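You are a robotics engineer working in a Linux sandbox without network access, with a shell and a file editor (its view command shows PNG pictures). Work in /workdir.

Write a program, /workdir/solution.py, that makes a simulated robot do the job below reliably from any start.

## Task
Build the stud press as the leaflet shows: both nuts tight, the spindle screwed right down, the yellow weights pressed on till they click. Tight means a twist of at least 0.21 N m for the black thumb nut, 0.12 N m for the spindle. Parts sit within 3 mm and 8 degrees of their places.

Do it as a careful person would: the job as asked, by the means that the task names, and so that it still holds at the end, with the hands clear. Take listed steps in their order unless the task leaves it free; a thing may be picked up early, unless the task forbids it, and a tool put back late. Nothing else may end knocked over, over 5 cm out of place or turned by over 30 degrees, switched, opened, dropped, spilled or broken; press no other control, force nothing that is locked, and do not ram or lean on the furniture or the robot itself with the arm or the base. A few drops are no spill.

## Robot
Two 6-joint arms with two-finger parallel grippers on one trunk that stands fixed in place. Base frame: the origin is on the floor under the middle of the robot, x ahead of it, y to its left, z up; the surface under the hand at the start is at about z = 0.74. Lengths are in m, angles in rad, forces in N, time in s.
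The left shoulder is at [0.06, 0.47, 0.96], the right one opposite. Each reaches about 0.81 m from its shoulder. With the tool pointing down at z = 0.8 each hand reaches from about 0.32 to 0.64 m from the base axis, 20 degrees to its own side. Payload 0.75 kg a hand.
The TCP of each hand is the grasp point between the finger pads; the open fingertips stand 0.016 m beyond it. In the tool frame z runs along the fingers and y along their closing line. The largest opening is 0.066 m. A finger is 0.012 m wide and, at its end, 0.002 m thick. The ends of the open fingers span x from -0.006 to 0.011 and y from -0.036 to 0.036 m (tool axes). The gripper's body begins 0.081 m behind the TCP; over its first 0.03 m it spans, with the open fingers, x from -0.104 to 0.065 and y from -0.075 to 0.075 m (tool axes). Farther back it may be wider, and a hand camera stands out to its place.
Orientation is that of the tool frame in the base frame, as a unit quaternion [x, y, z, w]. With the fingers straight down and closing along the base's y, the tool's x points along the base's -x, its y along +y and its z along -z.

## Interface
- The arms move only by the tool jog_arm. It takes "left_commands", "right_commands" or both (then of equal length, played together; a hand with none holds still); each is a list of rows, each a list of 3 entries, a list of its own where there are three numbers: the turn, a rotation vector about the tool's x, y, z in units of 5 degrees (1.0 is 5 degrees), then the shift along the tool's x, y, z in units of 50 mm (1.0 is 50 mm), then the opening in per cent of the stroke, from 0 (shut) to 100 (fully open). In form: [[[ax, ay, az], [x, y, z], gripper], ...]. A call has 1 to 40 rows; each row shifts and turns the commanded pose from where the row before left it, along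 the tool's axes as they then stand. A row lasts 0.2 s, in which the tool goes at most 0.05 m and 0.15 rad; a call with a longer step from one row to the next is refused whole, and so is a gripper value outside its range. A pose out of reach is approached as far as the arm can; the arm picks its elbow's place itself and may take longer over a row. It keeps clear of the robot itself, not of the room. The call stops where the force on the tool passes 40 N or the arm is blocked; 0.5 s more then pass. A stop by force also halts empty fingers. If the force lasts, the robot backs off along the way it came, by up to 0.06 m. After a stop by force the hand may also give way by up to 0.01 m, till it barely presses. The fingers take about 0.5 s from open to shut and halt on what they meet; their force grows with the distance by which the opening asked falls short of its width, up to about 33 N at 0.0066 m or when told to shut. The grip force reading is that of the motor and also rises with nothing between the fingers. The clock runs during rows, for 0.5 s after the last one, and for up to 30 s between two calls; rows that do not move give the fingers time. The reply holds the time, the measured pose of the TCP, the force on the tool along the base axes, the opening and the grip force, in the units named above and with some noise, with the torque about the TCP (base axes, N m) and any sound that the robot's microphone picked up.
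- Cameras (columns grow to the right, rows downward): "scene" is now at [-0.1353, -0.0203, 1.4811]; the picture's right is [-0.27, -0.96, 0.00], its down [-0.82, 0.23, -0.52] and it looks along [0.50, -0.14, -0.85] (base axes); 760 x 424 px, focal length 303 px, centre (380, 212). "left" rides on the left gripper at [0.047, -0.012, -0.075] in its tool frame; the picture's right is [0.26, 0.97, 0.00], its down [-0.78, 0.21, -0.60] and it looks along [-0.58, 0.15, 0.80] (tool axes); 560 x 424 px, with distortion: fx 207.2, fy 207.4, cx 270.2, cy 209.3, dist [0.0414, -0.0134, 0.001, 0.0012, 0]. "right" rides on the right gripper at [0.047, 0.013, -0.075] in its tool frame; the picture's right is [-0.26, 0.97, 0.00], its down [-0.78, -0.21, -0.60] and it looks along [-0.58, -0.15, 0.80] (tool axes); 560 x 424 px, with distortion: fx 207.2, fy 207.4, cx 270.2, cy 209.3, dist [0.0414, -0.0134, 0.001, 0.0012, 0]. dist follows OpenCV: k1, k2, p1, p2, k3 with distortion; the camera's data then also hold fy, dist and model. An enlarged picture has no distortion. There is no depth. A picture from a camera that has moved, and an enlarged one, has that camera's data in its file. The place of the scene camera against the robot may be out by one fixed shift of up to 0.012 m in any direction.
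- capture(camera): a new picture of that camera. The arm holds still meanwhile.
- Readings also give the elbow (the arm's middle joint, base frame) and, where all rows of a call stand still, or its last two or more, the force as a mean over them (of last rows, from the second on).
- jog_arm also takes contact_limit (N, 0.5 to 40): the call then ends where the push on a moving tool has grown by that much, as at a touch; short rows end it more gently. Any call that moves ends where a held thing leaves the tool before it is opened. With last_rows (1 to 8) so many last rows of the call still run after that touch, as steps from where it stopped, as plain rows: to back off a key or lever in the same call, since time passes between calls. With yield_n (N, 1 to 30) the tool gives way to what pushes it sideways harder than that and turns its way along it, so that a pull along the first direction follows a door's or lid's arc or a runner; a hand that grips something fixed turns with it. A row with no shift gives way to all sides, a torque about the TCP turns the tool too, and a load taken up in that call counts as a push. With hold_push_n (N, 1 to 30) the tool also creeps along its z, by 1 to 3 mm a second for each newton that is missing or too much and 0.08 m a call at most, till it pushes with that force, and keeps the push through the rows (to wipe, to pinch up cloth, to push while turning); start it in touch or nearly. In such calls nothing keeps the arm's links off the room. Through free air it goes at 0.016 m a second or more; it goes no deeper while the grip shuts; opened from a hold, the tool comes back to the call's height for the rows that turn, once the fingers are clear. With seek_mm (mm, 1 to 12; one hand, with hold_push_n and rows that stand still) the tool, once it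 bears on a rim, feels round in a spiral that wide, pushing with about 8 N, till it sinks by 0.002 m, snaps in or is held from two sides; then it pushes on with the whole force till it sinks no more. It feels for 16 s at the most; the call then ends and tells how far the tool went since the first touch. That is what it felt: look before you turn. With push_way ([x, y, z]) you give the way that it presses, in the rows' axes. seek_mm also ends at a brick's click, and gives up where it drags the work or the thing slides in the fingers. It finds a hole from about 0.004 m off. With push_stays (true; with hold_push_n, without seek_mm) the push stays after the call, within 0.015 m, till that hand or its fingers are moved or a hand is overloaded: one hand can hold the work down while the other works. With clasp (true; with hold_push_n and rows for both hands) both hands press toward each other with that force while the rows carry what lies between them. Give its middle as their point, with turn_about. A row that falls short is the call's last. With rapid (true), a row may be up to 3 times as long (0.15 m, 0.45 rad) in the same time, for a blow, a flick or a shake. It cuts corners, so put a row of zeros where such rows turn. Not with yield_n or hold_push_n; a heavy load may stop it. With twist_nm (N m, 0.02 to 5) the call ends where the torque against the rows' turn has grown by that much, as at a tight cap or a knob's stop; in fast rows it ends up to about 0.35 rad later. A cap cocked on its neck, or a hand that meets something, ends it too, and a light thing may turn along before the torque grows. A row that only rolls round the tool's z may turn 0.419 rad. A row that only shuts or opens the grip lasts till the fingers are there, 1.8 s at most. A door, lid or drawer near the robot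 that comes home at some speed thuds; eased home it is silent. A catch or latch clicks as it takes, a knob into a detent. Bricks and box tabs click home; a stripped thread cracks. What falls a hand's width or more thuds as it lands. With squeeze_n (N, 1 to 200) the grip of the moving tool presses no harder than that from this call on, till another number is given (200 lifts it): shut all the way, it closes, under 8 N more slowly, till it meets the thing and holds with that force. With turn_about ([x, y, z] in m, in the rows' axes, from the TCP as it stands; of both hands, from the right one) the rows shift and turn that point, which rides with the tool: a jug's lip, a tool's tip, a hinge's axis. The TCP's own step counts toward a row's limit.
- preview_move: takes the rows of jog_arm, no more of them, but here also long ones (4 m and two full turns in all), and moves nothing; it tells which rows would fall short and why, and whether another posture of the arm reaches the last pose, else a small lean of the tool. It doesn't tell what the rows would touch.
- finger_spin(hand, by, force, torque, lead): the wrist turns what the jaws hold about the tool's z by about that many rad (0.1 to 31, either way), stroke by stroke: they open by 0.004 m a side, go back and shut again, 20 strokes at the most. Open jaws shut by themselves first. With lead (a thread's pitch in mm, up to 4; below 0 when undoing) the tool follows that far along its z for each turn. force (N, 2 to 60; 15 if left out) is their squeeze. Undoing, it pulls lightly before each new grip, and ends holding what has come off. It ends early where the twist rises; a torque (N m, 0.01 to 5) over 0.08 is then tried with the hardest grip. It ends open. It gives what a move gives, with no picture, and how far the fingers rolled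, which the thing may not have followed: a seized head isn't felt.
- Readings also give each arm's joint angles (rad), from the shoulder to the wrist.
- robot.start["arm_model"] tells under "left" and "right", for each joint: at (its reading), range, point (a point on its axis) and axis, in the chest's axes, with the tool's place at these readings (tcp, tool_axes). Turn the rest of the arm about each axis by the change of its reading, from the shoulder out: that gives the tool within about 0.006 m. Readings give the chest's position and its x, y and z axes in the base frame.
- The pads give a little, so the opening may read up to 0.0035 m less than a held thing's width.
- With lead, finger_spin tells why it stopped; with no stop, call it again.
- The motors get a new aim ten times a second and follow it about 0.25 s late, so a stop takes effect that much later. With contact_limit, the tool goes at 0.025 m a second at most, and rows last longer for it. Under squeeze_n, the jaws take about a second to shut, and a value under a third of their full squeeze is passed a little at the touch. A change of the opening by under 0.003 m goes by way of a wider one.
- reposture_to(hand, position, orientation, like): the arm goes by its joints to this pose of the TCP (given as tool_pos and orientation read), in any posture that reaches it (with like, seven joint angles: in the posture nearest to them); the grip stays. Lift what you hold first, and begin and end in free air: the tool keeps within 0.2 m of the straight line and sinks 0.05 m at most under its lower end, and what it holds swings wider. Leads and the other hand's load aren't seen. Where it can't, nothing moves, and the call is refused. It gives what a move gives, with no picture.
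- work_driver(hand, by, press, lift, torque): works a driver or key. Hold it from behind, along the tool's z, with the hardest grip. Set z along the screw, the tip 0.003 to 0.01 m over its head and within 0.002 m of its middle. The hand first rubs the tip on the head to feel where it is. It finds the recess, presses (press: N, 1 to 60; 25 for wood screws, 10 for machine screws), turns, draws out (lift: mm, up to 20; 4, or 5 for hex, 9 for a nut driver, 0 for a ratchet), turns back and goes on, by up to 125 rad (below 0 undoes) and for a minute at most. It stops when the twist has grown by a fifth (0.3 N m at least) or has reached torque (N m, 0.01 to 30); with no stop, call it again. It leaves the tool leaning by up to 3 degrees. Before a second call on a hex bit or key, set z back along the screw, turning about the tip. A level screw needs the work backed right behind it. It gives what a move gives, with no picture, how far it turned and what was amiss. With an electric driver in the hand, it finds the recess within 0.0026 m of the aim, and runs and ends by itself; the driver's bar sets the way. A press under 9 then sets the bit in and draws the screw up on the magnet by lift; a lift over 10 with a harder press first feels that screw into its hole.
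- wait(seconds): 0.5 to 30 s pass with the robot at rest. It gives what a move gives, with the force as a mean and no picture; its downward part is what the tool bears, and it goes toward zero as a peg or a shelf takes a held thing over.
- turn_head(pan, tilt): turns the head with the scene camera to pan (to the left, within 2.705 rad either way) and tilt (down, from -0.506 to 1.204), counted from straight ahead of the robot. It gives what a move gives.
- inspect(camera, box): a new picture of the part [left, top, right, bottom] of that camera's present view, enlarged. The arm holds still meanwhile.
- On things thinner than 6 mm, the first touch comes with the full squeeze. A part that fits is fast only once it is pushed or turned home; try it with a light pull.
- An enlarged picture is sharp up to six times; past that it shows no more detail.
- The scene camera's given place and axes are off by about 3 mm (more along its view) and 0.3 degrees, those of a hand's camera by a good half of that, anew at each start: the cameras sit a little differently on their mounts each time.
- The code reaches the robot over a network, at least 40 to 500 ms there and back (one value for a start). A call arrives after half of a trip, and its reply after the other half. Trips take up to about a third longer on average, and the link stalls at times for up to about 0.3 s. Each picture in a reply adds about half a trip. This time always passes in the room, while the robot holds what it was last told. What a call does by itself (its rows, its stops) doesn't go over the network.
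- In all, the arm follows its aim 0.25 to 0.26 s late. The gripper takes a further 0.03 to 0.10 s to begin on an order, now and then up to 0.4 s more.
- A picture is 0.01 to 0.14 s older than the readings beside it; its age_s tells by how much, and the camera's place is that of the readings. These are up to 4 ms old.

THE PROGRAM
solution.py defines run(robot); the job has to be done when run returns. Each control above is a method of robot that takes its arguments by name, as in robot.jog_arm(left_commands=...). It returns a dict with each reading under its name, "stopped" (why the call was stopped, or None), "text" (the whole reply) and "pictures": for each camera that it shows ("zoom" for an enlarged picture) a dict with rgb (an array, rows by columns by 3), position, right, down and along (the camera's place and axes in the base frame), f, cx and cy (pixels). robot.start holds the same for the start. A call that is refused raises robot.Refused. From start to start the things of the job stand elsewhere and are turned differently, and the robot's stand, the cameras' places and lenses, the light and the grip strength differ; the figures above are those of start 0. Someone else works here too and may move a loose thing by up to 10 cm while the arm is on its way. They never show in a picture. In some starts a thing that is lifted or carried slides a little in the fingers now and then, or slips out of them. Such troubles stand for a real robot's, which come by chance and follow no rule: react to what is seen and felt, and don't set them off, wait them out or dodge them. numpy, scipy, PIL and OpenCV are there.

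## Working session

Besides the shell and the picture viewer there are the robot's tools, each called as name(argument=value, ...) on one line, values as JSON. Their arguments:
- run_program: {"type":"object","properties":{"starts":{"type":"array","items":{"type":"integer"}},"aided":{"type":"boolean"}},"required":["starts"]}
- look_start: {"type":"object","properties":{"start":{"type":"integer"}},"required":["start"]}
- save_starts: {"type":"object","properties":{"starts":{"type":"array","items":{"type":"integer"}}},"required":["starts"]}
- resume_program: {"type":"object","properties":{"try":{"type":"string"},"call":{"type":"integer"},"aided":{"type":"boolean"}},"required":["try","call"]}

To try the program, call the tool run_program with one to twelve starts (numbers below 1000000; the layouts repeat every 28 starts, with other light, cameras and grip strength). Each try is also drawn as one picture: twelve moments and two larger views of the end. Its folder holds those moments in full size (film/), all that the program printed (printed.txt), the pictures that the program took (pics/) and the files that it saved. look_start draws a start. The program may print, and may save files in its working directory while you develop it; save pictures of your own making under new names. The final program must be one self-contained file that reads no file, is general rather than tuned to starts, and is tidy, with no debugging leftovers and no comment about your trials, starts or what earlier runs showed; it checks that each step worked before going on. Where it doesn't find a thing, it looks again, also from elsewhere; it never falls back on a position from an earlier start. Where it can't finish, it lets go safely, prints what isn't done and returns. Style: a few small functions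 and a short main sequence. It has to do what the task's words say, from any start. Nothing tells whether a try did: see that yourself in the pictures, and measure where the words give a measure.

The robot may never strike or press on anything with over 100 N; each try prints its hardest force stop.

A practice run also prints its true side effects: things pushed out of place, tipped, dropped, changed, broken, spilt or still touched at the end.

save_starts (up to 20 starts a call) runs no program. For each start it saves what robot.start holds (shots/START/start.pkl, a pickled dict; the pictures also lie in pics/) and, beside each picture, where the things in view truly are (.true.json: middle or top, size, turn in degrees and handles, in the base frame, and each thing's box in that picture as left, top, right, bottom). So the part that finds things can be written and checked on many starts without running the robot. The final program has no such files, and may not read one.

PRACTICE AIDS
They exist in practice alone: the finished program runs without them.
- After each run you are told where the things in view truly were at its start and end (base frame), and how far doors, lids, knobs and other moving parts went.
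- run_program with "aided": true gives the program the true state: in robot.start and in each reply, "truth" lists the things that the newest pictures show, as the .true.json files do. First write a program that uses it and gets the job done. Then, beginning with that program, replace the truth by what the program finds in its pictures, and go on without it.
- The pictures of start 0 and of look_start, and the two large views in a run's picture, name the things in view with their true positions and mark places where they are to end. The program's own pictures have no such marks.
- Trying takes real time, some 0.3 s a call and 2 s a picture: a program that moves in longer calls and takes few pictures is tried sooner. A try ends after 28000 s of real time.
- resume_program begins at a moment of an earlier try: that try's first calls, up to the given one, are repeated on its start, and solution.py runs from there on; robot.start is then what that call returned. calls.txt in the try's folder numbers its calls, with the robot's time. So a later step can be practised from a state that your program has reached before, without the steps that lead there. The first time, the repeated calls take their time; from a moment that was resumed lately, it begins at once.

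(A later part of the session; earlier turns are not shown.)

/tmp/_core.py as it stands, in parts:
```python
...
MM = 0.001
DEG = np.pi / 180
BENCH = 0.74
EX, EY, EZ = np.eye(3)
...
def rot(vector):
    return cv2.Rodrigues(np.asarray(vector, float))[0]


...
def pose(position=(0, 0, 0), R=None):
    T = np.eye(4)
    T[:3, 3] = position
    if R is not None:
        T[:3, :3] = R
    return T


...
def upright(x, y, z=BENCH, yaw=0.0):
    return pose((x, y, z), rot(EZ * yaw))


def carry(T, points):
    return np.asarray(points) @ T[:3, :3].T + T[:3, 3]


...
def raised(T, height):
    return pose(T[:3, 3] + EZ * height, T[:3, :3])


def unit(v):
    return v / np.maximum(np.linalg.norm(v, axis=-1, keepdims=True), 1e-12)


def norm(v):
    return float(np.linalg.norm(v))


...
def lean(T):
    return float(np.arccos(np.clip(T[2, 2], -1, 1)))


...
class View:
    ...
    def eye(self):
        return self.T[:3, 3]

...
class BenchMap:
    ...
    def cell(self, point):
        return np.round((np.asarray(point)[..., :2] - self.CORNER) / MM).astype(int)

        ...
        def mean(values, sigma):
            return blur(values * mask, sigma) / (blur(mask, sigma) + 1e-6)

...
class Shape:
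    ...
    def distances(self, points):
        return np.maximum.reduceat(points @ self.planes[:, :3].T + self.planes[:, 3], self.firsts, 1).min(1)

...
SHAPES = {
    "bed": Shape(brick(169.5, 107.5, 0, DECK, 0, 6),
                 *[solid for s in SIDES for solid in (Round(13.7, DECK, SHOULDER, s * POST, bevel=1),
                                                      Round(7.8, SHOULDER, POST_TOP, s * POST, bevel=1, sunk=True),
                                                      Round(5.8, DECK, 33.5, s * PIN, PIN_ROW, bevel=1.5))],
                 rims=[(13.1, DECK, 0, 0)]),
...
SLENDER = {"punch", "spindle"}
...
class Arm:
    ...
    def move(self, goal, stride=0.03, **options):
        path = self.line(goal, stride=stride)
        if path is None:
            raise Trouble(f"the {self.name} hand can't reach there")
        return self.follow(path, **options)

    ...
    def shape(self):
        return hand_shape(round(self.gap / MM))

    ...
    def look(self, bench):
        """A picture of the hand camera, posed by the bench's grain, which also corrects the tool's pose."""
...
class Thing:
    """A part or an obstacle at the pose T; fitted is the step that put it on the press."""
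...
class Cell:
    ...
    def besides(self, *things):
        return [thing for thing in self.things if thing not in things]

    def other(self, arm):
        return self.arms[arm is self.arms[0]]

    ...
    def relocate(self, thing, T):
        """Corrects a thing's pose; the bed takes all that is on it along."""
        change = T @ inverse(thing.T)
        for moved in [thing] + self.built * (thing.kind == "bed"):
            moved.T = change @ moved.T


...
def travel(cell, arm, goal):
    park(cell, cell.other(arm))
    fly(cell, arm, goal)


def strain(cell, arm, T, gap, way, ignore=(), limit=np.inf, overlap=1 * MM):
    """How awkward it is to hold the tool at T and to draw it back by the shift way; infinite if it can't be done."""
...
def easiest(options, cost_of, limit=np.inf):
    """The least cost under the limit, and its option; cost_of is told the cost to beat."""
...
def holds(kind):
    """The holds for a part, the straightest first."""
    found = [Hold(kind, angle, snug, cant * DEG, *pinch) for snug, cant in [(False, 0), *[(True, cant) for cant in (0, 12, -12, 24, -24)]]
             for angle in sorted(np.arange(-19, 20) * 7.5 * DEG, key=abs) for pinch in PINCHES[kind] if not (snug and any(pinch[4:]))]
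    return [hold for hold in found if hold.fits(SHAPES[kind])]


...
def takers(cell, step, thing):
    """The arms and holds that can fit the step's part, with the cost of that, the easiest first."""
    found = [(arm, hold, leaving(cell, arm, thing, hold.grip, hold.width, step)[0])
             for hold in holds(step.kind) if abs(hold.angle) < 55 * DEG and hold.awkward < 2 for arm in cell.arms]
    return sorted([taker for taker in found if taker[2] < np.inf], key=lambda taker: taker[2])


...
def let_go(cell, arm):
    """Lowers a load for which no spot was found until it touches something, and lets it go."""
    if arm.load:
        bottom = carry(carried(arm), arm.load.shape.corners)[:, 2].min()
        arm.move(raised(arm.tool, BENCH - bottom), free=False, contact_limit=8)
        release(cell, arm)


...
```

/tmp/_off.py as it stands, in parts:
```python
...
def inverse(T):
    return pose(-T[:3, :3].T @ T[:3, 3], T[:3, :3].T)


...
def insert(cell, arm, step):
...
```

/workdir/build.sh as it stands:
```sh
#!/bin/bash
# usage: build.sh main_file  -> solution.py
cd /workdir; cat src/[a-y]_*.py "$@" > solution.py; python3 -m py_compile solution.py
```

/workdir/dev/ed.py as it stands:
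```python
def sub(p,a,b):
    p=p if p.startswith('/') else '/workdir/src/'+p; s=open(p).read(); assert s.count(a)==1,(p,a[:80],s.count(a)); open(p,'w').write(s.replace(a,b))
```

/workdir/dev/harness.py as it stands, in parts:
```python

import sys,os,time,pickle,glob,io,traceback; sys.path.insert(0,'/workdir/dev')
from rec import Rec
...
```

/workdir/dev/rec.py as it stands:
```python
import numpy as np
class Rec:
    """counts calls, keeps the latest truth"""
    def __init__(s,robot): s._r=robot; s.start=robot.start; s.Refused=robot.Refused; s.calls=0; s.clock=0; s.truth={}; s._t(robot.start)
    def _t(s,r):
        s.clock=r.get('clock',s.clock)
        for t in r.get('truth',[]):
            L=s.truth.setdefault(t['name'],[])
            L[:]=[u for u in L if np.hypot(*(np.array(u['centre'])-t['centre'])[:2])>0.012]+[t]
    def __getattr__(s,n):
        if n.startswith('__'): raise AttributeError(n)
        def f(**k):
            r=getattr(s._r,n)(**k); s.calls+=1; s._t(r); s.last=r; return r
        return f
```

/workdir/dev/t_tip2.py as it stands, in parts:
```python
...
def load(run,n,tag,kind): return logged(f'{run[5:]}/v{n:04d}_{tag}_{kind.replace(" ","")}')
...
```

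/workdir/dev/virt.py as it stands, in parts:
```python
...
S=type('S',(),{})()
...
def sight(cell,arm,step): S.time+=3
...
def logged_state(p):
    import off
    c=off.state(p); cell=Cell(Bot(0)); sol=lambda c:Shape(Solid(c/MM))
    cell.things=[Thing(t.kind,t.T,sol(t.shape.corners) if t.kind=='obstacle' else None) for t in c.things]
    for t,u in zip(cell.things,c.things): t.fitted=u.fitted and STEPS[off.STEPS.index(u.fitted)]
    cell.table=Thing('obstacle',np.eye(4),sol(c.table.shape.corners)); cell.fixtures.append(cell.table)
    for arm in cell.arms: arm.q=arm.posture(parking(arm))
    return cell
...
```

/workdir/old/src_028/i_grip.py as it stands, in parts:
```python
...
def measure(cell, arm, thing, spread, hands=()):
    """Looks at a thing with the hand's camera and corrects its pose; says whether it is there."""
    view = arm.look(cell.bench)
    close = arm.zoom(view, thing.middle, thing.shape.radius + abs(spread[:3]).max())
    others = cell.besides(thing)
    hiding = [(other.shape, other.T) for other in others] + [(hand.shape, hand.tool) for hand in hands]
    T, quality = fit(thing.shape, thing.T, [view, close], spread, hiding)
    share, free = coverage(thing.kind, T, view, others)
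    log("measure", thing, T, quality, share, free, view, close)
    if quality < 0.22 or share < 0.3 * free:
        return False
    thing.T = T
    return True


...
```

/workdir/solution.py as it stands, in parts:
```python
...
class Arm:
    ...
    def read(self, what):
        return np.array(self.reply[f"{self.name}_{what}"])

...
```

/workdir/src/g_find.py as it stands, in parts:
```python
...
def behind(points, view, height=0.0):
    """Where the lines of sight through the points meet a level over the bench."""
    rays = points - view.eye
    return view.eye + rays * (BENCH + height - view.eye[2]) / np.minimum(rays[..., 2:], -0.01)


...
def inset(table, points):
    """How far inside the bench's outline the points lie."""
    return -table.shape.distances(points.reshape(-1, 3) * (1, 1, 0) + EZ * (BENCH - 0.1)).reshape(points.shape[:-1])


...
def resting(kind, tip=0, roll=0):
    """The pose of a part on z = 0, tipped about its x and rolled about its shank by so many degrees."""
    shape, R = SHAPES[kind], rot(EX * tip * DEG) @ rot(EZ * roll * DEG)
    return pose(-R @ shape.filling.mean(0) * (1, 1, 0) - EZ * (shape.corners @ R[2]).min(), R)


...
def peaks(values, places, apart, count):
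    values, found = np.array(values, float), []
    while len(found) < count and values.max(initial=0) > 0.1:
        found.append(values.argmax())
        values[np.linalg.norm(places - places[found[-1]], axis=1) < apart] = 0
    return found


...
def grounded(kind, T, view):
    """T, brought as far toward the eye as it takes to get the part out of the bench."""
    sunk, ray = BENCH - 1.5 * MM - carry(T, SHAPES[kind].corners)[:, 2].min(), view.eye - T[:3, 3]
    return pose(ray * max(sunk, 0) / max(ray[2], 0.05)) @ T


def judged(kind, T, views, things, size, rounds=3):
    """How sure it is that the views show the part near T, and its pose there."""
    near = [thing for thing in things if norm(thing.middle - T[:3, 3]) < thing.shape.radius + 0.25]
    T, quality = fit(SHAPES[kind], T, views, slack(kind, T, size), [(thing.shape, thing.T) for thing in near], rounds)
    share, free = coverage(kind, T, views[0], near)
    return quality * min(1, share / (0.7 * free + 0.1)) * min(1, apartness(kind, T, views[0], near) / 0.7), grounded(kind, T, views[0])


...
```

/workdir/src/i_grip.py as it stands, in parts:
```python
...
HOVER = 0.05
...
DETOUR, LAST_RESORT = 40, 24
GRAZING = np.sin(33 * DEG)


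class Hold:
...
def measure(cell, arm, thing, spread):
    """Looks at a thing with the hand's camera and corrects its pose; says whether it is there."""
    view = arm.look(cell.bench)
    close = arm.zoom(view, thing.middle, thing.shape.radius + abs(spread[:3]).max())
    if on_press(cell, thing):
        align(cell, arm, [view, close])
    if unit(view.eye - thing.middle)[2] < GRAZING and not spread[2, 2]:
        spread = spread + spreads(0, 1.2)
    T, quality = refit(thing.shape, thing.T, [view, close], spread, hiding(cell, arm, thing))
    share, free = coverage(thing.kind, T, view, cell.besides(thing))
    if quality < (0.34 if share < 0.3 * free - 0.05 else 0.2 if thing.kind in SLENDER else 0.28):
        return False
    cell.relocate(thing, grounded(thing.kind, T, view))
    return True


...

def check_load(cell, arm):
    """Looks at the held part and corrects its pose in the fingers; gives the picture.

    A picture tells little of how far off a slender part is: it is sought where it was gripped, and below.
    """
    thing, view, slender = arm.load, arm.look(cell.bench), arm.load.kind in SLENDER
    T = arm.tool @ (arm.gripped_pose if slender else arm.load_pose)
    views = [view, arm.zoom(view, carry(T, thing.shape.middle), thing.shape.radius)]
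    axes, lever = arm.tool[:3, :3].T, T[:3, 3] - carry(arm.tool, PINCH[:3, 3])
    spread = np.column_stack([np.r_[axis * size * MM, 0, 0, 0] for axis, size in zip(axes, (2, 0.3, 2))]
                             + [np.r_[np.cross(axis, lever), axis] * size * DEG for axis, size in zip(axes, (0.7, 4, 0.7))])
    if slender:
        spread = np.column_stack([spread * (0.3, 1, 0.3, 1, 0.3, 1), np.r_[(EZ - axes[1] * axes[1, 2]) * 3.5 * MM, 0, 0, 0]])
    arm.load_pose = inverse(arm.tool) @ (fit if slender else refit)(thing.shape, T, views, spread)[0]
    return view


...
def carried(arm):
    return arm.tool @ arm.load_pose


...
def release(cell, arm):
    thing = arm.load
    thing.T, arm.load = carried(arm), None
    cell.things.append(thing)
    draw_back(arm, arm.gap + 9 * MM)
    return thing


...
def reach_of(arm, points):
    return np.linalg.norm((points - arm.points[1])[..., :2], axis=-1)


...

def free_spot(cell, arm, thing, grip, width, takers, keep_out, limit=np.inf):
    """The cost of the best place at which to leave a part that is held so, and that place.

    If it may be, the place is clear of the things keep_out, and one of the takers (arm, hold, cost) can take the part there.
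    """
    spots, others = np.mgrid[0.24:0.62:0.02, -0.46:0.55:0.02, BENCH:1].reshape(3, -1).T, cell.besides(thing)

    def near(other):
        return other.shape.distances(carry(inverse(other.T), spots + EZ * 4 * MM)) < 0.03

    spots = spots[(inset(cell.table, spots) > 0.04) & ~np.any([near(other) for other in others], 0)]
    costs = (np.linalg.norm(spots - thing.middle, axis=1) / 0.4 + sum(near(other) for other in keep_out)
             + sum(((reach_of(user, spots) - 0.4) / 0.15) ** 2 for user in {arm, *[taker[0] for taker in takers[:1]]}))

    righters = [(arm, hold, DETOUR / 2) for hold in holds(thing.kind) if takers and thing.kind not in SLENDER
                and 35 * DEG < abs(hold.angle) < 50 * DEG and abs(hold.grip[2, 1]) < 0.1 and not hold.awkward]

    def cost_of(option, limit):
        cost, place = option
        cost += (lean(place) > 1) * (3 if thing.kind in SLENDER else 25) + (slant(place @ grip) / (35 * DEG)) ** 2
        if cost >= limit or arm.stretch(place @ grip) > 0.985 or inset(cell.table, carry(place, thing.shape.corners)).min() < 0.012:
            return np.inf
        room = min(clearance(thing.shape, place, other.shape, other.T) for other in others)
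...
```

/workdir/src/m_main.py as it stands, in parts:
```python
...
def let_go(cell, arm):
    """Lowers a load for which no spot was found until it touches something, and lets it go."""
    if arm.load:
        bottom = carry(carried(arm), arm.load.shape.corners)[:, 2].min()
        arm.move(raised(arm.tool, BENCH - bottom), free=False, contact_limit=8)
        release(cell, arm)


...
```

```bash
cd /workdir; python3 - <<'E'
import sys; sys.path.insert(0,'/workdir/dev')
from ed import sub
sub('g_find.py','''def judged(''','''def levelled(kind, T, view):
    """T; but for a slender part that seems to lie on the bench, midway to where it would lie along the lines of sight."""
    height, length = resting(kind, 90)[2, 3], SHAPES[kind].high[2]
    ends = carry(T, np.outer([0, length], EZ))
    if kind not in SLENDER or abs(ends[:, 2] - BENCH - height).max() > 6 * MM:
        return T
    ends = (ends + behind(ends, view, height)) / 2
    axis = unit(ends[1] - ends[0])
    return pose(ends.mean(0) - axis * length / 2, rot(np.cross(T[:3, 2], axis)) @ T[:3, :3])


def judged(''')
sub('i_grip.py','cell.relocate(thing, grounded(thing.kind, T, view))','cell.relocate(thing, grounded(thing.kind, levelled(thing.kind, T, view), view))')
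sub('i_grip.py','''def check_load(cell, arm):
    """Looks at the held part and corrects its pose in the fingers; gives the picture.

    A picture tells little of how far off a slender part is: it is sought where it was gripped, and below.
    """
    thing, view, slender = arm.load, arm.look(cell.bench), arm.load.kind in SLENDER
    T = arm.tool @ (arm.gripped_pose if slender else arm.load_pose)
''','''def between_pads(T):
    """A part's pose in the tool's axes, with its axis brought midway between the pads unless it points at them."""
    axis = T[:3, 2]
    return T if abs(axis[1]) > 0.5 else pose(T[:3, 3] * (1, 0, 1), rot(np.cross(axis, unit(axis * (1, 0, 1)))) @ T[:3, :3])


def check_load(cell, arm):
    """Looks at the held part and corrects its pose in the fingers; gives the picture.

    A picture tells little of how far off a slender part is: it is sought where it was gripped, and below.
    """
    thing, view, slender = arm.load, arm.look(cell.bench), arm.load.kind in SLENDER
    T = arm.tool @ (between_pads(arm.gripped_pose) if slender else arm.load_pose)
''')
sub('i_grip.py','''def free_spot(cell''','''def open_spots(cell, things):
    """Spots on the bench, and how far each is from these things and from the bench's edge."""
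    spots = np.mgrid[0.24:0.62:0.02, -0.46:0.55:0.02, BENCH:1].reshape(3, -1).T
    rooms = [thing.shape.distances(carry(inverse(thing.T), spots + EZ * 4 * MM)) for thing in things]
    return spots, np.min([inset(cell.table, spots) - 0.01, *rooms], 0)


def free_spot(cell''')
sub('i_grip.py','''    spots, others = np.mgrid[0.24:0.62:0.02, -0.46:0.55:0.02, BENCH:1].reshape(3, -1).T, cell.besides(thing)

    def near(other):
        return other.shape.distances(carry(inverse(other.T), spots + EZ * 4 * MM)) < 0.03

    spots = spots[(inset(cell.table, spots) > 0.04) & ~np.any([near(other) for other in others], 0)]
    costs = (np.linalg.norm(spots - thing.middle, axis=1) / 0.4 + sum(near(other) for other in keep_out)
             + sum(((reach_of(user, spots) - 0.4) / 0.15) ** 2 for user in {arm, *[taker[0] for taker in takers[:1]]}))

''','''    others = cell.besides(thing)
    spots = SPOTS[room_at(cell, others) > 0.03]
    costs = (np.linalg.norm(spots - thing.middle, axis=1) / 0.4 + sum(gap_to(other, spots) < 0.03 for other in keep_out)
             + sum(((reach_of(user, spots) - 0.4) / 0.15) ** 2 for user in {arm, *[taker[0] for taker in takers[:1]]}))
''')
sub('i_grip.py','''def open_spots(cell, things):
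    """Spots on the bench, and how far each is from these things and from the bench's edge."""
    spots = np.mgrid[0.24:0.62:0.02, -0.46:0.55:0.02, BENCH:1].reshape(3, -1).T
    rooms = [thing.shape.distances(carry(inverse(thing.T), spots + EZ * 4 * MM)) for thing in things]
    return spots, np.min([inset(cell.table, spots) - 0.01, *rooms], 0)
''','''def gap_to(thing, spots):
    return thing.shape.distances(carry(inverse(thing.T), spots + EZ * 4 * MM))


def room_at(cell, things):
    """How far each of the bench's spots is from these things and from the bench's margin."""
    return np.min([inset(cell.table, SPOTS) - 0.01, *[gap_to(thing, SPOTS) for thing in things]], 0)
''')
sub('i_grip.py','''GRAZING = np.sin(33 * DEG)
''','''GRAZING = np.sin(33 * DEG)
SPOTS = np.mgrid[0.24:0.62:0.02, -0.46:0.55:0.02, BENCH:1].reshape(3, -1).T
''')
sub('m_main.py','''    """Lowers a load for which no spot was found until it touches something, and lets it go."""
    if arm.load:
        bottom = carry(carried(arm), arm.load.shape.corners)[:, 2].min()
        arm.move(raised(arm.tool, BENCH - bottom), free=False, contact_limit=8)
        release(cell, arm)
''','''    """Lowers a load that can't be set down in good order onto a wide patch of the bench, and lets it go there."""
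    if not arm.load:
        return
    corners, room = carry(carried(arm), arm.load.shape.corners), room_at(cell, cell.things) / MM
    held = pose(-np.r_[corners.mean(0)[:2], corners[:, 2].min()]) @ arm.tool
    options = [(upright(*SPOTS[k], yaw) @ held, max(130 - room[k], 0))
               for k in peaks(room, SPOTS, 0.03, 60) for yaw in np.arange(0, 360, 30) * DEG]
    found = easiest(options, lambda option, limit: option[1] + strain(cell, arm, option[0], arm.gap + 9 * MM, EZ * HOVER, (), limit - option[1]))[1]
    if found:
        travel(cell, arm, raised(found[0], 0.015))
    arm.move(raised(arm.tool, BENCH - carry(carried(arm), arm.load.shape.corners)[:, 2].min()), free=False, contact_limit=8)
    release(cell, arm)
''')
E
cat dev/virt.py | head -70; for s in 32 34 40 41 42; do grep -B2 "isn't where" runs/041_start$s/log.txt | head -3| sed 's/\[ */[/g; s/  */ /g' | cut -c1-130; grep -A9 "isn't where" runs/041_start$s/log.txt | grep -m1 "hand 0"; done
```

```text
"""virtual run: perfect arms and eyes; audits gaps.  usage: virt.py [-v] starts"""
from lib import *
import lib, traceback, copy, os
G=lib.__dict__; V='-v' in sys.argv
class Refused(Exception): pass
class Bot:
    Refused=Refused
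    def __init__(s,n): s.start=pickle.load(open(f'shots/{n}/start.pkl','rb'))
S=type('S',(),{})()
def say(*a):
    if V: print('   ',*a)
def audit(arm,q):
    cell=S.cell; names=('hand','forearm','load')
    for name,(shape,T) in zip(names,arm.bodies(q,arm.gap)):
        for t in cell.things+cell.fixtures:
            if t is S.target and name=='hand': continue
            if name=='load' and (S.mode in('put','pick','set')): continue
            g=clearance(shape,T,t.shape,t.T)
            if g<2*MM:
                k=(S.tag,S.mode,name,t.kind if t is not cell.table else 'table'); S.close[k]=min(S.close.get(k,1),g)
def follow(arm,path,still=0,free=True,**o):
    if arm.opening: arm.gap=arm.opening
    for q in path:
        if S.mode!='tow':
            audit(arm,(q+arm.q)/2); audit(arm,q)
        arm.q=q
    S.time+=0.2*(len(path)+still)+0.8; return True
def play(arm,rows,**o):
    S.time+=0.2*len(rows)+0.8; arm.reply=dict(stopped='torque' if 'twist_nm' in o and S.seated else None,text='')
    arm.gap=max(arm.opening,S.width if arm.opening==0 else 0); arm.snapped=True; return True
_roll=Arm.roll
def roll(arm,by,rate=0.4,**o):
    arm.q=arm.q-np.eye(6)[5]*arm.side*by; assert abs(arm.q[5])<3.06,arm.q; return _roll(arm,by,rate,**o)
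Arm.follow,Arm.play,Arm.roll=follow,play,roll
def stub(f): G[f.__name__]=f; return f
def wrap(name,mode,before=None,after=None):
    f=G[name]
    def g(*a,**k):
        old=S.mode; S.mode=mode or old
        if before: before(*a,**k)
        try: r=f(*a,**k)
        finally: S.mode=old
        if after: after(r,*a,**k)
        return r
    G[name]=g
@stub
def measure(cell,arm,thing,spread): S.time+=2; return True
@stub
def check_load(cell,arm): S.time+=2
@stub
def sight(cell,arm,step): S.time+=3
@stub
def survey(cell):
    for arm in cell.arms: park(cell,arm)
    S.time+=40
@stub
def height_of(cell,arm,thing):
    S.n+=1; S.seated=S.n>2; return 0 if S.seated else 0.004
def b_pick(cell,arm,thing,hold):
    S.width,S.target=hold.width,thing; S.line+=f' {thing.kind[:3]}{arm.name[0].upper()}{hold.angle/DEG:.0f}'+(f'~{hold.awkward:.0f}' if hold.awkward else ''); S.tag=thing.kind
wrap('pick','pick',b_pick)
wrap('fly','fly')
def a_set(r,cell,arm,*a,**k): t=cell.things[-1]; S.line+=f'>({t.T[0,3]*100:.0f},{t.T[1,3]*100:.0f}{",lying" if lean(t.T)>1 else ""})'
wrap('set_down','set',None,a_set)
def b_tow(cell,arm,start,end,rise): S.width,S.target=0.0137,cell.bed; S.tag='tow'
def a_tow(r,cell,arm,start,end,rise):
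    cell.bed.T=S.swept[-1].T; S.line+=f' TOW{arm.name[0].upper()}{np.arccos(-start[2,2])/DEG:.0f}s{np.arccos(min(1,abs(unit(end[:3,3]-start[:3,3])@start[:3,1])))/DEG:.0f}>({cell.bed.T[0,3]*100:.0f},{cell.bed.T[1,3]*100:.0f},{heading(cell.bed.T)/DEG:.0f};{misplacement(cell,posts_of(cell.bed.T))/MM:.0f})'
wrap('tow','tow',b_tow,a_tow)
wrap('best_tow',None,None,lambda r,c:setattr(S,'swept',r and r[1]))
wrap('pass_gate','put'); wrap('push_home','put')
[627 1264] > pick L cross bar@[438, 354, 740] hold0~0w32
[630 1274] measure cross bar [432.4 353.9 740. ] lean 0.0 d [-5.3 -0.3 0. ] [0. 0. 3.2] q 0.08
[630 1274] TROUBLE pick Trouble("the cross bar isn't where it was")
[ 644   1304]     find cross bar hand 0.57 (array([393.7, 431.2, 740. ]), 0)
[912 1355] > pick R nut@[335, -249, 740] hold7~0w28
[916 1370] measure nut [337.1 -247.1 740. ] lean 0.0 d [1.9 1.5 0. ] [0. 0. 0.] q 0.07
[916 1370] TROUBLE pick Trouble("the nut isn't where it was")
[ 935   1398]     find nut hand 0.41 (array([ 385.8, -214.6,  740. ]), 0)
[42 74] > pick L ram plate@[340, 173, 740] hold0~0w38
[45 114] measure ram plate [334.3 173.1 740. ] lean 0.0 d [-5.7 0.1 0. ] [0. 0. -1.9] q 0.13
[45 114] TROUBLE pick Trouble("the ram plate isn't where it was")
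[  59    136]     find ram plate hand 0.35 (array([383.6, 229.8, 740. ]), 0)
[239 506] > pick R spring@[418, -198, 740] hold-30~0w26
[243 528] measure spring [425.8 -200. 740. ] lean 0.0 d [8.1 -1.6 0. ] [0. 0. 0.] q 0.05
[243 528] TROUBLE pick Trouble("the spring isn't where it was")
[ 257    554]     find spring hand 0.43 (array([ 338.7, -149.2,  740. ]), 0)
[546 838] > pick L ram plate@[310, 383, 740] hold7~0w38
[550 852] measure ram plate [303.3 382.9 740. ] lean 0.0 d [-6.6 0.3 0. ] [0. 0. -1.3] q 0.21
[550 852] TROUBLE pick Trouble("the ram plate isn't where it was")
[ 564    877]     find ram plate hand 0.58 (array([316.5, 313.5, 740. ]), 0)
```

```bash
cd /workdir; sed -n 70,120p dev/virt.py; cat > dev/t_letgo.py <<'E'
from virt import *
import time
for p in sys.argv[1:]:
    cell=logged_state(p); S.cell=cell; S.close={}; S.time=0; S.mode='x'; S.tag='x'; S.target=None; S.width=0.0215; S.line=''
    d=pickle.load(open(f'runs/{p}.pkl','rb'))
    for a,x in zip(cell.arms,d['arms']):
        a.__dict__.update(x); a.load=x['load'] and Thing(x['load'],np.eye(4)); a.opening=0; a.hold=holds('spindle')[1]
    arm=[a for a in cell.arms if a.load][0]; t=time.time(); th=arm.load
    let_go(cell,arm)
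    print(p,th.kind,(th.T[:3,3]/MM).round(),'lean %.0f'%(lean(th.T)/DEG),'inset %.0f'%(inset(cell.table,th.T[None,:3,3])[0]/MM),[(o.kind,round(gap_to(o,th.T[None,:3,3])[0]/MM)) for o in cell.besides(th) if gap_to(o,th.T[None,:3,3])[0]<0.15],S.close,'%.1fs'%(time.time()-t))
E
ls runs/041_start41/s1*trouble* runs/033_start15/s*trouble* runs/034_start23/s*trouble* | head; ./py dev/t_letgo.py 041_start41/s1102_trouble 2>&1 | tail -5
```

```text
wrap('pass_gate','put'); wrap('push_home','put')
def b_screw(cell,thing): S.n,S.seated,S.width,S.target=0,False,holds(thing.kind)[0].width,thing
wrap('screw_down','screw',b_screw)
def layout(n):
    d=pickle.load(open(f'pics/lay{n}.pkl','rb')); cell=Cell(Bot(n)); sol=lambda c:Shape(Solid(c/MM))
    cell.things=[Thing(k,T,None if c is None else sol(c)) for k,T,c in d['things']]
    cell.table=Thing('obstacle',np.eye(4),sol(d['table'])); cell.fixtures.append(cell.table)
    for arm in cell.arms: arm.q=arm.posture(parking(arm))
    if n in (1,4,7):
        tr=d['truth']; off=cell.bed.middle-tr['press bed'][0]['centre']; t=tr['spindle'][0]
        T=upright(0,0,BENCH,(t['yaw']+{1:180,4:180,7:0}[n])*DEG)@resting('spindle',90); T[:2,3]+=(np.array(t['centre'])+off-carry(T,SHAPES['spindle'].middle))[:2]
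        sp=Thing('spindle',T); cell.things=[x for x in cell.things if not(x.kind=='obstacle' and norm((x.middle-sp.middle)[:2])<0.06)]+[sp]
        if n==7:
            p=cell.the('punch'); p.T=upright(*(np.array(tr['steel punch die'][0]['centre'])+off)[:2]); cell.things=[x for x in cell.things if not(x.kind=='obstacle' and norm((x.middle-p.middle)[:2])<0.04)]
    return cell
def logged_state(p):
    import off
    c=off.state(p); cell=Cell(Bot(0)); sol=lambda c:Shape(Solid(c/MM))
    cell.things=[Thing(t.kind,t.T,sol(t.shape.corners) if t.kind=='obstacle' else None) for t in c.things]
    for t,u in zip(cell.things,c.things): t.fitted=u.fitted and STEPS[off.STEPS.index(u.fitted)]
    cell.table=Thing('obstacle',np.eye(4),sol(c.table.shape.corners)); cell.fixtures.append(cell.table)
    for arm in cell.arms: arm.q=arm.posture(parking(arm))
    return cell
if __name__=='__main__':
  for n in [a for a in sys.argv[1:] if a!='-v']:
    S.cell=cell=layout(int(n)) if n.isdigit() else logged_state(n); n=n.replace('/','_'); S.close={}; S.time=0; S.line=f'start {n} bed({cell.bed.T[0,3]*100:.0f},{cell.bed.T[1,3]*100:.0f},{heading(cell.bed.T)/DEG:.0f}):'; S.mode=S.tag=S.target=None; S.seated=False; t0=time.time(); slow=[]
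    if os.environ.get('FALL'):
        k,*v=os.environ['FALL'].split(','); tip,roll,x,y,yaw=map(float,v); [t for t in cell.all(k) if not t.fitted][0].T=upright(x,y,BENCH,yaw*DEG)@resting(k,tip,roll)
    for step in STEPS[:int(os.environ.get('N',99))]:
        t1=time.time()
        if step.part(cell): continue
        if os.environ.get('ONLY') and step.kind not in os.environ['ONLY'] and cell.built:
            t=[t for t in cell.all(step.kind) if not t.fitted][0]; t.T,t.fitted=step.place(cell),step; continue
        try: do_step(cell,step)
        except Exception as e:
            S.line+=f' !!{step.kind}: {e}'; pickle.dump(([(t.kind,t.T,t.shape.corners if t.kind=='obstacle' else None,t.fitted and STEPS.index(t.fitted)) for t in cell.things],[(a.q,a.load and a.load.kind,a.load_pose) for a in cell.arms]),open(f'/tmp/fail{n}.pkl','wb'))
            if not isinstance(e,Trouble): S.line+='\n'+traceback.format_exc()[-700:]
            break
        if time.time()-t1>20: slow.append(f'{step.kind} {time.time()-t1:.0f}s')
    print(S.line,f'| sim {S.time:.0f}s cpu {time.time()-t0:.0f}s',slow)
    if S.close: print('    close:',', '.join(f"{'/'.join(map(str,k))} {v/MM:.1f}" for k,v in S.close.items()))
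    sys.stdout.flush()
def failed(n):
    cell=layout(n); th,ar=pickle.load(open(f'/tmp/fail{n}.pkl','rb'))
    cell.things=[Thing(k,T,None if c is None else Shape(Solid(c/MM))) for k,T,c,f in th]
    for t,x in zip(cell.things,th): t.fitted=None if x[3] is None else STEPS[x[3]]
    for a,(q,k,P) in zip(cell.arms,ar): a.q,a.load,a.load_pose=q,k and Thing(k,np.eye(4)),P
    return cell
def why(cell,thing,top=8):
    out=[]
    for arm in cell.arms:
runs/033_start15/s0591_trouble.pkl
runs/033_start15/s1243_trouble.pkl
runs/034_start23/s1090_trouble.pkl
runs/041_start41/s1099_trouble.pkl
runs/041_start41/s1102_trouble.pkl
runs/041_start41/s1150_trouble.pkl
runs/041_start41/s1200_trouble.pkl
runs/041_start41/s1249_trouble.pkl
runs/041_start41/s1296_trouble.pkl
runs/041_start41/s1345_trouble.pkl
041_start41/s1102_trouble spindle [319. 200. 740.] lean 2 inset 100 [('block', 134), ('bed', 103), ('fence', 145), ('spring', 141), ('bush', 141), ('ram plate', 113), ('cross bar', 117), ('washer', 144), ('nut', 140)] {('x', 'x', 'load', 'table'): np.float64(-1.8831602943691905e-12)} 0.4s
```

```bash
cd /workdir; ls; ls src; wc -l src/*.py; ls runs | tail -20; ls old | tail
```

```text
__pycache__
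build.sh
dev
old
ortho.py
pics
py
runs
sheet.py
shots
solution.py
src
start0
tr.py
a_math.py
b_view.py
c_shape.py
d_parts.py
e_arm.py
f_calib.py
g_find.py
h_cell.py
i_grip.py
j_bed.py
k_fit.py
l_screw.py
m_main.py
   113 src/a_math.py
   197 src/b_view.py
   246 src/c_shape.py
    56 src/d_parts.py
   277 src/e_arm.py
    51 src/f_calib.py
   251 src/g_find.py
   260 src/h_cell.py
   329 src/i_grip.py
   173 src/j_bed.py
   190 src/k_fit.py
    97 src/l_screw.py
    70 src/m_main.py
  2310 total
039_start48
039_start49
039_start50
039_start53
040_start28
040_start29
040_start31
040_start33
040_start35
040_start36
040_start37
040_start39
041_start32
041_start34
041_start38
041_start40
041_start41
041_start42
041_start43
041_start57
src_028
src_029
src_030
src_031
src_032
src_033
src_034
src_039
src_040
src_041
```

```bash
cd /workdir; diff -ru old/src_041 src | head -300
```

```text
diff -ru old/src_041/g_find.py src/g_find.py
--- old/src_041/g_find.py	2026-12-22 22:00:53.214710625 +0000
+++ src/g_find.py	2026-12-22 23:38:38.648242926 +0000
@@ -184,6 +184,17 @@
     return pose(ray * max(sunk, 0) / max(ray[2], 0.05)) @ T
 
 
+def levelled(kind, T, view):
+    """T; but for a slender part that seems to lie on the bench, midway to where it would lie along the lines of sight."""
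+    height, length = resting(kind, 90)[2, 3], SHAPES[kind].high[2]
+    ends = carry(T, np.outer([0, length], EZ))
+    if kind not in SLENDER or abs(ends[:, 2] - BENCH - height).max() > 6 * MM:
+        return T
+    ends = (ends + behind(ends, view, height)) / 2
+    axis = unit(ends[1] - ends[0])
+    return pose(ends.mean(0) - axis * length / 2, rot(np.cross(T[:3, 2], axis)) @ T[:3, :3])
+
+
 def judged(kind, T, views, things, size, rounds=3):
     """How sure it is that the views show the part near T, and its pose there."""
     near = [thing for thing in things if norm(thing.middle - T[:3, 3]) < thing.shape.radius + 0.25]
diff -ru old/src_041/i_grip.py src/i_grip.py
--- old/src_041/i_grip.py	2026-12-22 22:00:53.214788883 +0000
+++ src/i_grip.py	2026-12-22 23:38:38.649432726 +0000
@@ -14,6 +14,7 @@
 BACK = pose(-EZ * HOVER)
 DETOUR, LAST_RESORT = 40, 24
 GRAZING = np.sin(33 * DEG)
+SPOTS = np.mgrid[0.24:0.62:0.02, -0.46:0.55:0.02, BENCH:1].reshape(3, -1).T
 
 
 class Hold:
@@ -104,7 +105,7 @@
     share, free = coverage(thing.kind, T, view, cell.besides(thing))
     if quality < (0.34 if share < 0.3 * free - 0.05 else 0.2 if thing.kind in SLENDER else 0.28):
         return False
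-    cell.relocate(thing, grounded(thing.kind, T, view))
+    cell.relocate(thing, grounded(thing.kind, levelled(thing.kind, T, view), view))
     return True
 
 
@@ -146,13 +147,19 @@
     arm.withdraw(raised(arm.tool, 0.045), 0.012)
 
 
+def between_pads(T):
+    """A part's pose in the tool's axes, with its axis brought midway between the pads unless it points at them."""
+    axis = T[:3, 2]
+    return T if abs(axis[1]) > 0.5 else pose(T[:3, 3] * (1, 0, 1), rot(np.cross(axis, unit(axis * (1, 0, 1)))) @ T[:3, :3])
+
+
 def check_load(cell, arm):
     """Looks at the held part and corrects its pose in the fingers; gives the picture.
 
     A picture tells little of how far off a slender part is: it is sought where it was gripped, and below.
     """
     thing, view, slender = arm.load, arm.look(cell.bench), arm.load.kind in SLENDER
-    T = arm.tool @ (arm.gripped_pose if slender else arm.load_pose)
+    T = arm.tool @ (between_pads(arm.gripped_pose) if slender else arm.load_pose)
     views = [view, arm.zoom(view, carry(T, thing.shape.middle), thing.shape.radius)]
     axes, lever = arm.tool[:3, :3].T, T[:3, 3] - carry(arm.tool, PINCH[:3, 3])
     spread = np.column_stack([np.r_[axis * size * MM, 0, 0, 0] for axis, size in zip(axes, (2, 0.3, 2))]
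@@ -203,20 +210,24 @@
     return [resting(kind)] * (kind != "spindle") + [resting(kind, 107 if kind == "bush" else 90, roll + half) for half in (0, 180)]
 
 
+def gap_to(thing, spots):
+    return thing.shape.distances(carry(inverse(thing.T), spots + EZ * 4 * MM))
+
+
+def room_at(cell, things):
+    """How far each of the bench's spots is from these things and from the bench's margin."""
+    return np.min([inset(cell.table, SPOTS) - 0.01, *[gap_to(thing, SPOTS) for thing in things]], 0)
+
+
 def free_spot(cell, arm, thing, grip, width, takers, keep_out, limit=np.inf):
     """The cost of the best place at which to leave a part that is held so, and that place.
 
     If it may be, the place is clear of the things keep_out, and one of the takers (arm, hold, cost) can take the part there.
     """
-    spots, others = np.mgrid[0.24:0.62:0.02, -0.46:0.55:0.02, BENCH:1].reshape(3, -1).T, cell.besides(thing)
-
-    def near(other):
-        return other.shape.distances(carry(inverse(other.T), spots + EZ * 4 * MM)) < 0.03
-
-    spots = spots[(inset(cell.table, spots) > 0.04) & ~np.any([near(other) for other in others], 0)]
-    costs = (np.linalg.norm(spots - thing.middle, axis=1) / 0.4 + sum(near(other) for other in keep_out)
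+    others = cell.besides(thing)
+    spots = SPOTS[room_at(cell, others) > 0.03]
+    costs = (np.linalg.norm(spots - thing.middle, axis=1) / 0.4 + sum(gap_to(other, spots) < 0.03 for other in keep_out)
              + sum(((reach_of(user, spots) - 0.4) / 0.15) ** 2 for user in {arm, *[taker[0] for taker in takers[:1]]}))
-
     righters = [(arm, hold, DETOUR / 2) for hold in holds(thing.kind) if takers and thing.kind not in SLENDER
                 and 35 * DEG < abs(hold.angle) < 50 * DEG and abs(hold.grip[2, 1]) < 0.1 and not hold.awkward]
 
diff -ru old/src_041/m_main.py src/m_main.py
--- old/src_041/m_main.py	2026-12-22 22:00:53.214824881 +0000
+++ src/m_main.py	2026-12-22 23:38:38.650262492 +0000
@@ -12,11 +12,18 @@
 
 
 def let_go(cell, arm):
-    """Lowers a load for which no spot was found until it touches something, and lets it go."""
-    if arm.load:
-        bottom = carry(carried(arm), arm.load.shape.corners)[:, 2].min()
-        arm.move(raised(arm.tool, BENCH - bottom), free=False, contact_limit=8)
-        release(cell, arm)
+    """Lowers a load that can't be set down in good order onto a wide patch of the bench, and lets it go there."""
+    if not arm.load:
+        return
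+    corners, room = carry(carried(arm), arm.load.shape.corners), room_at(cell, cell.things) / MM
+    held = pose(-np.r_[corners.mean(0)[:2], corners[:, 2].min()]) @ arm.tool
+    options = [(upright(*SPOTS[k], yaw) @ held, max(130 - room[k], 0))
+               for k in peaks(room, SPOTS, 0.03, 60) for yaw in np.arange(0, 360, 30) * DEG]
+    found = easiest(options, lambda option, limit: option[1] + strain(cell, arm, option[0], arm.gap + 9 * MM, EZ * HOVER, (), limit - option[1]))[1]
+    if found:
+        travel(cell, arm, raised(found[0], 0.015))
+    arm.move(raised(arm.tool, BENCH - carry(carried(arm), arm.load.shape.corners)[:, 2].min()), free=False, contact_limit=8)
+    release(cell, arm)
 
 
 def clear_hands(cell):
```

```bash
cd /workdir; ./build.sh; ./py -c "import ast;ast.parse(open('solution.py').read());print('ok')"; wc solution.py; ls runs/041_start41/s*survey* ; cat dev/virt.py | head -80; cat src/m_main.py
```

```text
ok
  2310  14698 110913 solution.py
runs/041_start41/s0079_survey.pkl
runs/041_start41/s0125_survey.pkl
runs/041_start41/s0174_survey.pkl
runs/041_start41/s0258_survey.pkl
runs/041_start41/s1147_survey.pkl
runs/041_start41/s1197_survey.pkl
runs/041_start41/s1246_survey.pkl
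runs/041_start41/s1293_survey.pkl
runs/041_start41/s1342_survey.pkl
runs/041_start41/s1392_survey.pkl
"""virtual run: perfect arms and eyes; audits gaps.  usage: virt.py [-v] starts"""
from lib import *
import lib, traceback, copy, os
G=lib.__dict__; V='-v' in sys.argv
class Refused(Exception): pass
class Bot:
    Refused=Refused
    def __init__(s,n): s.start=pickle.load(open(f'shots/{n}/start.pkl','rb'))
S=type('S',(),{})()
def say(*a):
    if V: print('   ',*a)
def audit(arm,q):
    cell=S.cell; names=('hand','forearm','load')
    for name,(shape,T) in zip(names,arm.bodies(q,arm.gap)):
        for t in cell.things+cell.fixtures:
            if t is S.target and name=='hand': continue
            if name=='load' and (S.mode in('put','pick','set')): continue
            g=clearance(shape,T,t.shape,t.T)
            if g<2*MM:
                k=(S.tag,S.mode,name,t.kind if t is not cell.table else 'table'); S.close[k]=min(S.close.get(k,1),g)
def follow(arm,path,still=0,free=True,**o):
    if arm.opening: arm.gap=arm.opening
    for q in path:
        if S.mode!='tow':
            audit(arm,(q+arm.q)/2); audit(arm,q)
        arm.q=q
    S.time+=0.2*(len(path)+still)+0.8; return True
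def play(arm,rows,**o):
    S.time+=0.2*len(rows)+0.8; arm.reply=dict(stopped='torque' if 'twist_nm' in o and S.seated else None,text='')
    arm.gap=max(arm.opening,S.width if arm.opening==0 else 0); arm.snapped=True; return True
_roll=Arm.roll
def roll(arm,by,rate=0.4,**o):
    arm.q=arm.q-np.eye(6)[5]*arm.side*by; assert abs(arm.q[5])<3.06,arm.q; return _roll(arm,by,rate,**o)
Arm.follow,Arm.play,Arm.roll=follow,play,roll
def stub(f): G[f.__name__]=f; return f
def wrap(name,mode,before=None,after=None):
    f=G[name]
    def g(*a,**k):
        old=S.mode; S.mode=mode or old
        if before: before(*a,**k)
        try: r=f(*a,**k)
        finally: S.mode=old
        if after: after(r,*a,**k)
        return r
    G[name]=g
@stub
def measure(cell,arm,thing,spread): S.time+=2; return True
@stub
def check_load(cell,arm): S.time+=2
@stub
def sight(cell,arm,step): S.time+=3
@stub
def survey(cell):
    for arm in cell.arms: park(cell,arm)
    S.time+=40
@stub
def height_of(cell,arm,thing):
    S.n+=1; S.seated=S.n>2; return 0 if S.seated else 0.004
def b_pick(cell,arm,thing,hold):
    S.width,S.target=hold.width,thing; S.line+=f' {thing.kind[:3]}{arm.name[0].upper()}{hold.angle/DEG:.0f}'+(f'~{hold.awkward:.0f}' if hold.awkward else ''); S.tag=thing.kind
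wrap('pick','pick',b_pick)
wrap('fly','fly')
def a_set(r,cell,arm,*a,**k): t=cell.things[-1]; S.line+=f'>({t.T[0,3]*100:.0f},{t.T[1,3]*100:.0f}{",lying" if lean(t.T)>1 else ""})'
wrap('set_down','set',None,a_set)
def b_tow(cell,arm,start,end,rise): S.width,S.target=0.0137,cell.bed; S.tag='tow'
def a_tow(r,cell,arm,start,end,rise):
    cell.bed.T=S.swept[-1].T; S.line+=f' TOW{arm.name[0].upper()}{np.arccos(-start[2,2])/DEG:.0f}s{np.arccos(min(1,abs(unit(end[:3,3]-start[:3,3])@start[:3,1])))/DEG:.0f}>({cell.bed.T[0,3]*100:.0f},{cell.bed.T[1,3]*100:.0f},{heading(cell.bed.T)/DEG:.0f};{misplacement(cell,posts_of(cell.bed.T))/MM:.0f})'
wrap('tow','tow',b_tow,a_tow)
wrap('best_tow',None,None,lambda r,c:setattr(S,'swept',r and r[1]))
wrap('pass_gate','put'); wrap('push_home','put')
def b_screw(cell,thing): S.n,S.seated,S.width,S.target=0,False,holds(thing.kind)[0].width,thing
wrap('screw_down','screw',b_screw)
def layout(n):
    d=pickle.load(open(f'pics/lay{n}.pkl','rb')); cell=Cell(Bot(n)); sol=lambda c:Shape(Solid(c/MM))
    cell.things=[Thing(k,T,None if c is None else sol(c)) for k,T,c in d['things']]
    cell.table=Thing('obstacle',np.eye(4),sol(d['table'])); cell.fixtures.append(cell.table)
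    for arm in cell.arms: arm.q=arm.posture(parking(arm))
    if n in (1,4,7):
        tr=d['truth']; off=cell.bed.middle-tr['press bed'][0]['centre']; t=tr['spindle'][0]
        T=upright(0,0,BENCH,(t['yaw']+{1:180,4:180,7:0}[n])*DEG)@resting('spindle',90); T[:2,3]+=(np.array(t['centre'])+off-carry(T,SHAPES['spindle'].middle))[:2]


# ---------------------------------------------------------------- the job

def free_hand(cell, arm):
    """Sets down what the hand holds, or else opens it and draws it back."""
    arm.stand()
    if arm.load:
        set_down(cell, arm)
    elif not parked(arm):
        draw_back(arm, min(max(arm.opening, arm.gap + 12 * MM, 0.03), STROKE))


def let_go(cell, arm):
    """Lowers a load that can't be set down in good order onto a wide patch of the bench, and lets it go there."""
    if not arm.load:
        return
    corners, room = carry(carried(arm), arm.load.shape.corners), room_at(cell, cell.things) / MM
    held = pose(-np.r_[corners.mean(0)[:2], corners[:, 2].min()]) @ arm.tool
    options = [(upright(*SPOTS[k], yaw) @ held, max(130 - room[k], 0))
               for k in peaks(room, SPOTS, 0.03, 60) for yaw in np.arange(0, 360, 30) * DEG]
    found = easiest(options, lambda option, limit: option[1] + strain(cell, arm, option[0], arm.gap + 9 * MM, EZ * HOVER, (), limit - option[1]))[1]
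    if found:
        travel(cell, arm, raised(found[0], 0.015))
    arm.move(raised(arm.tool, BENCH - carry(carried(arm), arm.load.shape.corners)[:, 2].min()), free=False, contact_limit=8)
    release(cell, arm)


def clear_hands(cell):
    """Leaves both hands empty and clear of the work."""
    for action, arm in itertools.product((free_hand, let_go, park), cell.arms):
        try:
            action(cell, arm)
        except Exception as trouble:
            print(f"The {arm.name} hand is in trouble: {trouble}")


def persist(cell, action, *arguments):
    """Does an action; where it goes wrong, clears the hands, looks at the bench anew and tries again."""
    for attempt in range(10):
        try:
            if attempt:
                clear_hands(cell)
            if attempt and cell.table:
                survey(cell)
            action(cell, *arguments)
            return True
        except Exception as trouble:
            print(f"That didn't work: {trouble}")
    return False


def do_step(cell, step):
    if not cell.built:
        draw_bed_near(cell)
    for stray in [thing for thing in cell.loose if on_press(cell, thing) and thing.kind != step.kind]:
        shift(cell, [stray])
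    if not step.part(cell):
        put_on(cell, step)
    if step.kind in THREADED:
        screw_down(cell, step.part(cell))


def run(robot):
    cell, steps = Cell(robot), list(STEPS)
    if persist(cell, learn_bench) and persist(cell, survey):
        while steps and persist(cell, do_step, steps[0]):
            steps.pop(0)
    clear_hands(cell)
    print("Not done: " + ", ".join(step.kind for step in steps) if steps else "The press is built.")
```

```bash
cd /workdir; time ./py dev/virt.py 041_start41/s0079_survey 2>&1 | tail -8 | cut -c1-600; time ./py dev/virt.py 041_start57/$(ls runs/041_start57 | grep survey | head -1 | sed 's/.pkl//') 2>&1 | tail -8 | cut -c1-600
```

```text
start 041_start41_s0079_survey bed(40,2,113): nutR0>(30,-14) TOWR15s0>(36,-2,74;31) fenL15>(28,14) TOWL0s0>(32,0,108;1) anvL22 fenL-7 sprR-30 sprR-30 busR-7 busR-15 ramL7 punL45 croL0 wasR0 wasR15 nutR-7 nutR-15 spiL-7 weiR0 weiR-15 | sim 1058s cpu 195s ['bush 25s', 'washer 28s', 'washer 29s']
    close: anvil/put/hand/bed 1.9
start 041_start57_s0055_survey bed(46,15,-88): busL0>(34,22) punL0>(42,50) TOWL15s0>(33,13,-161;72) fenR0>(38,-22) nutL0>(44,20) TOWL15s0>(30,-0,-108;1) anvL0 fenR0 sprR-30 sprR-30 busL7 busL-30 ramL7 punL0 croL0 wasR-15 wasR0 nutL0 nutR7 spiL7~6>(43,49,lying) spiL-52 weiR0 weiR-7 | sim 1195s cpu 255s ['anvil 28s', 'bush 27s', 'bush 25s', 'washer 30s', 'washer 30s', 'spindle 45s']
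    close: anvil/put/hand/bed 1.5
real	3m16.197s
user	3m24.468s
sys	0m0.203s

real	4m16.349s
user	4m20.571s
sys	0m0.160s
```

```bash
cd /workdir; ./build.sh; rm -rf old/src_042; cp -r src old/src_042; cp solution.py old/solution_042.py; df -h /workdir | tail -1
```

```text
/dev/vda        252G   11G   71G  14% /
```

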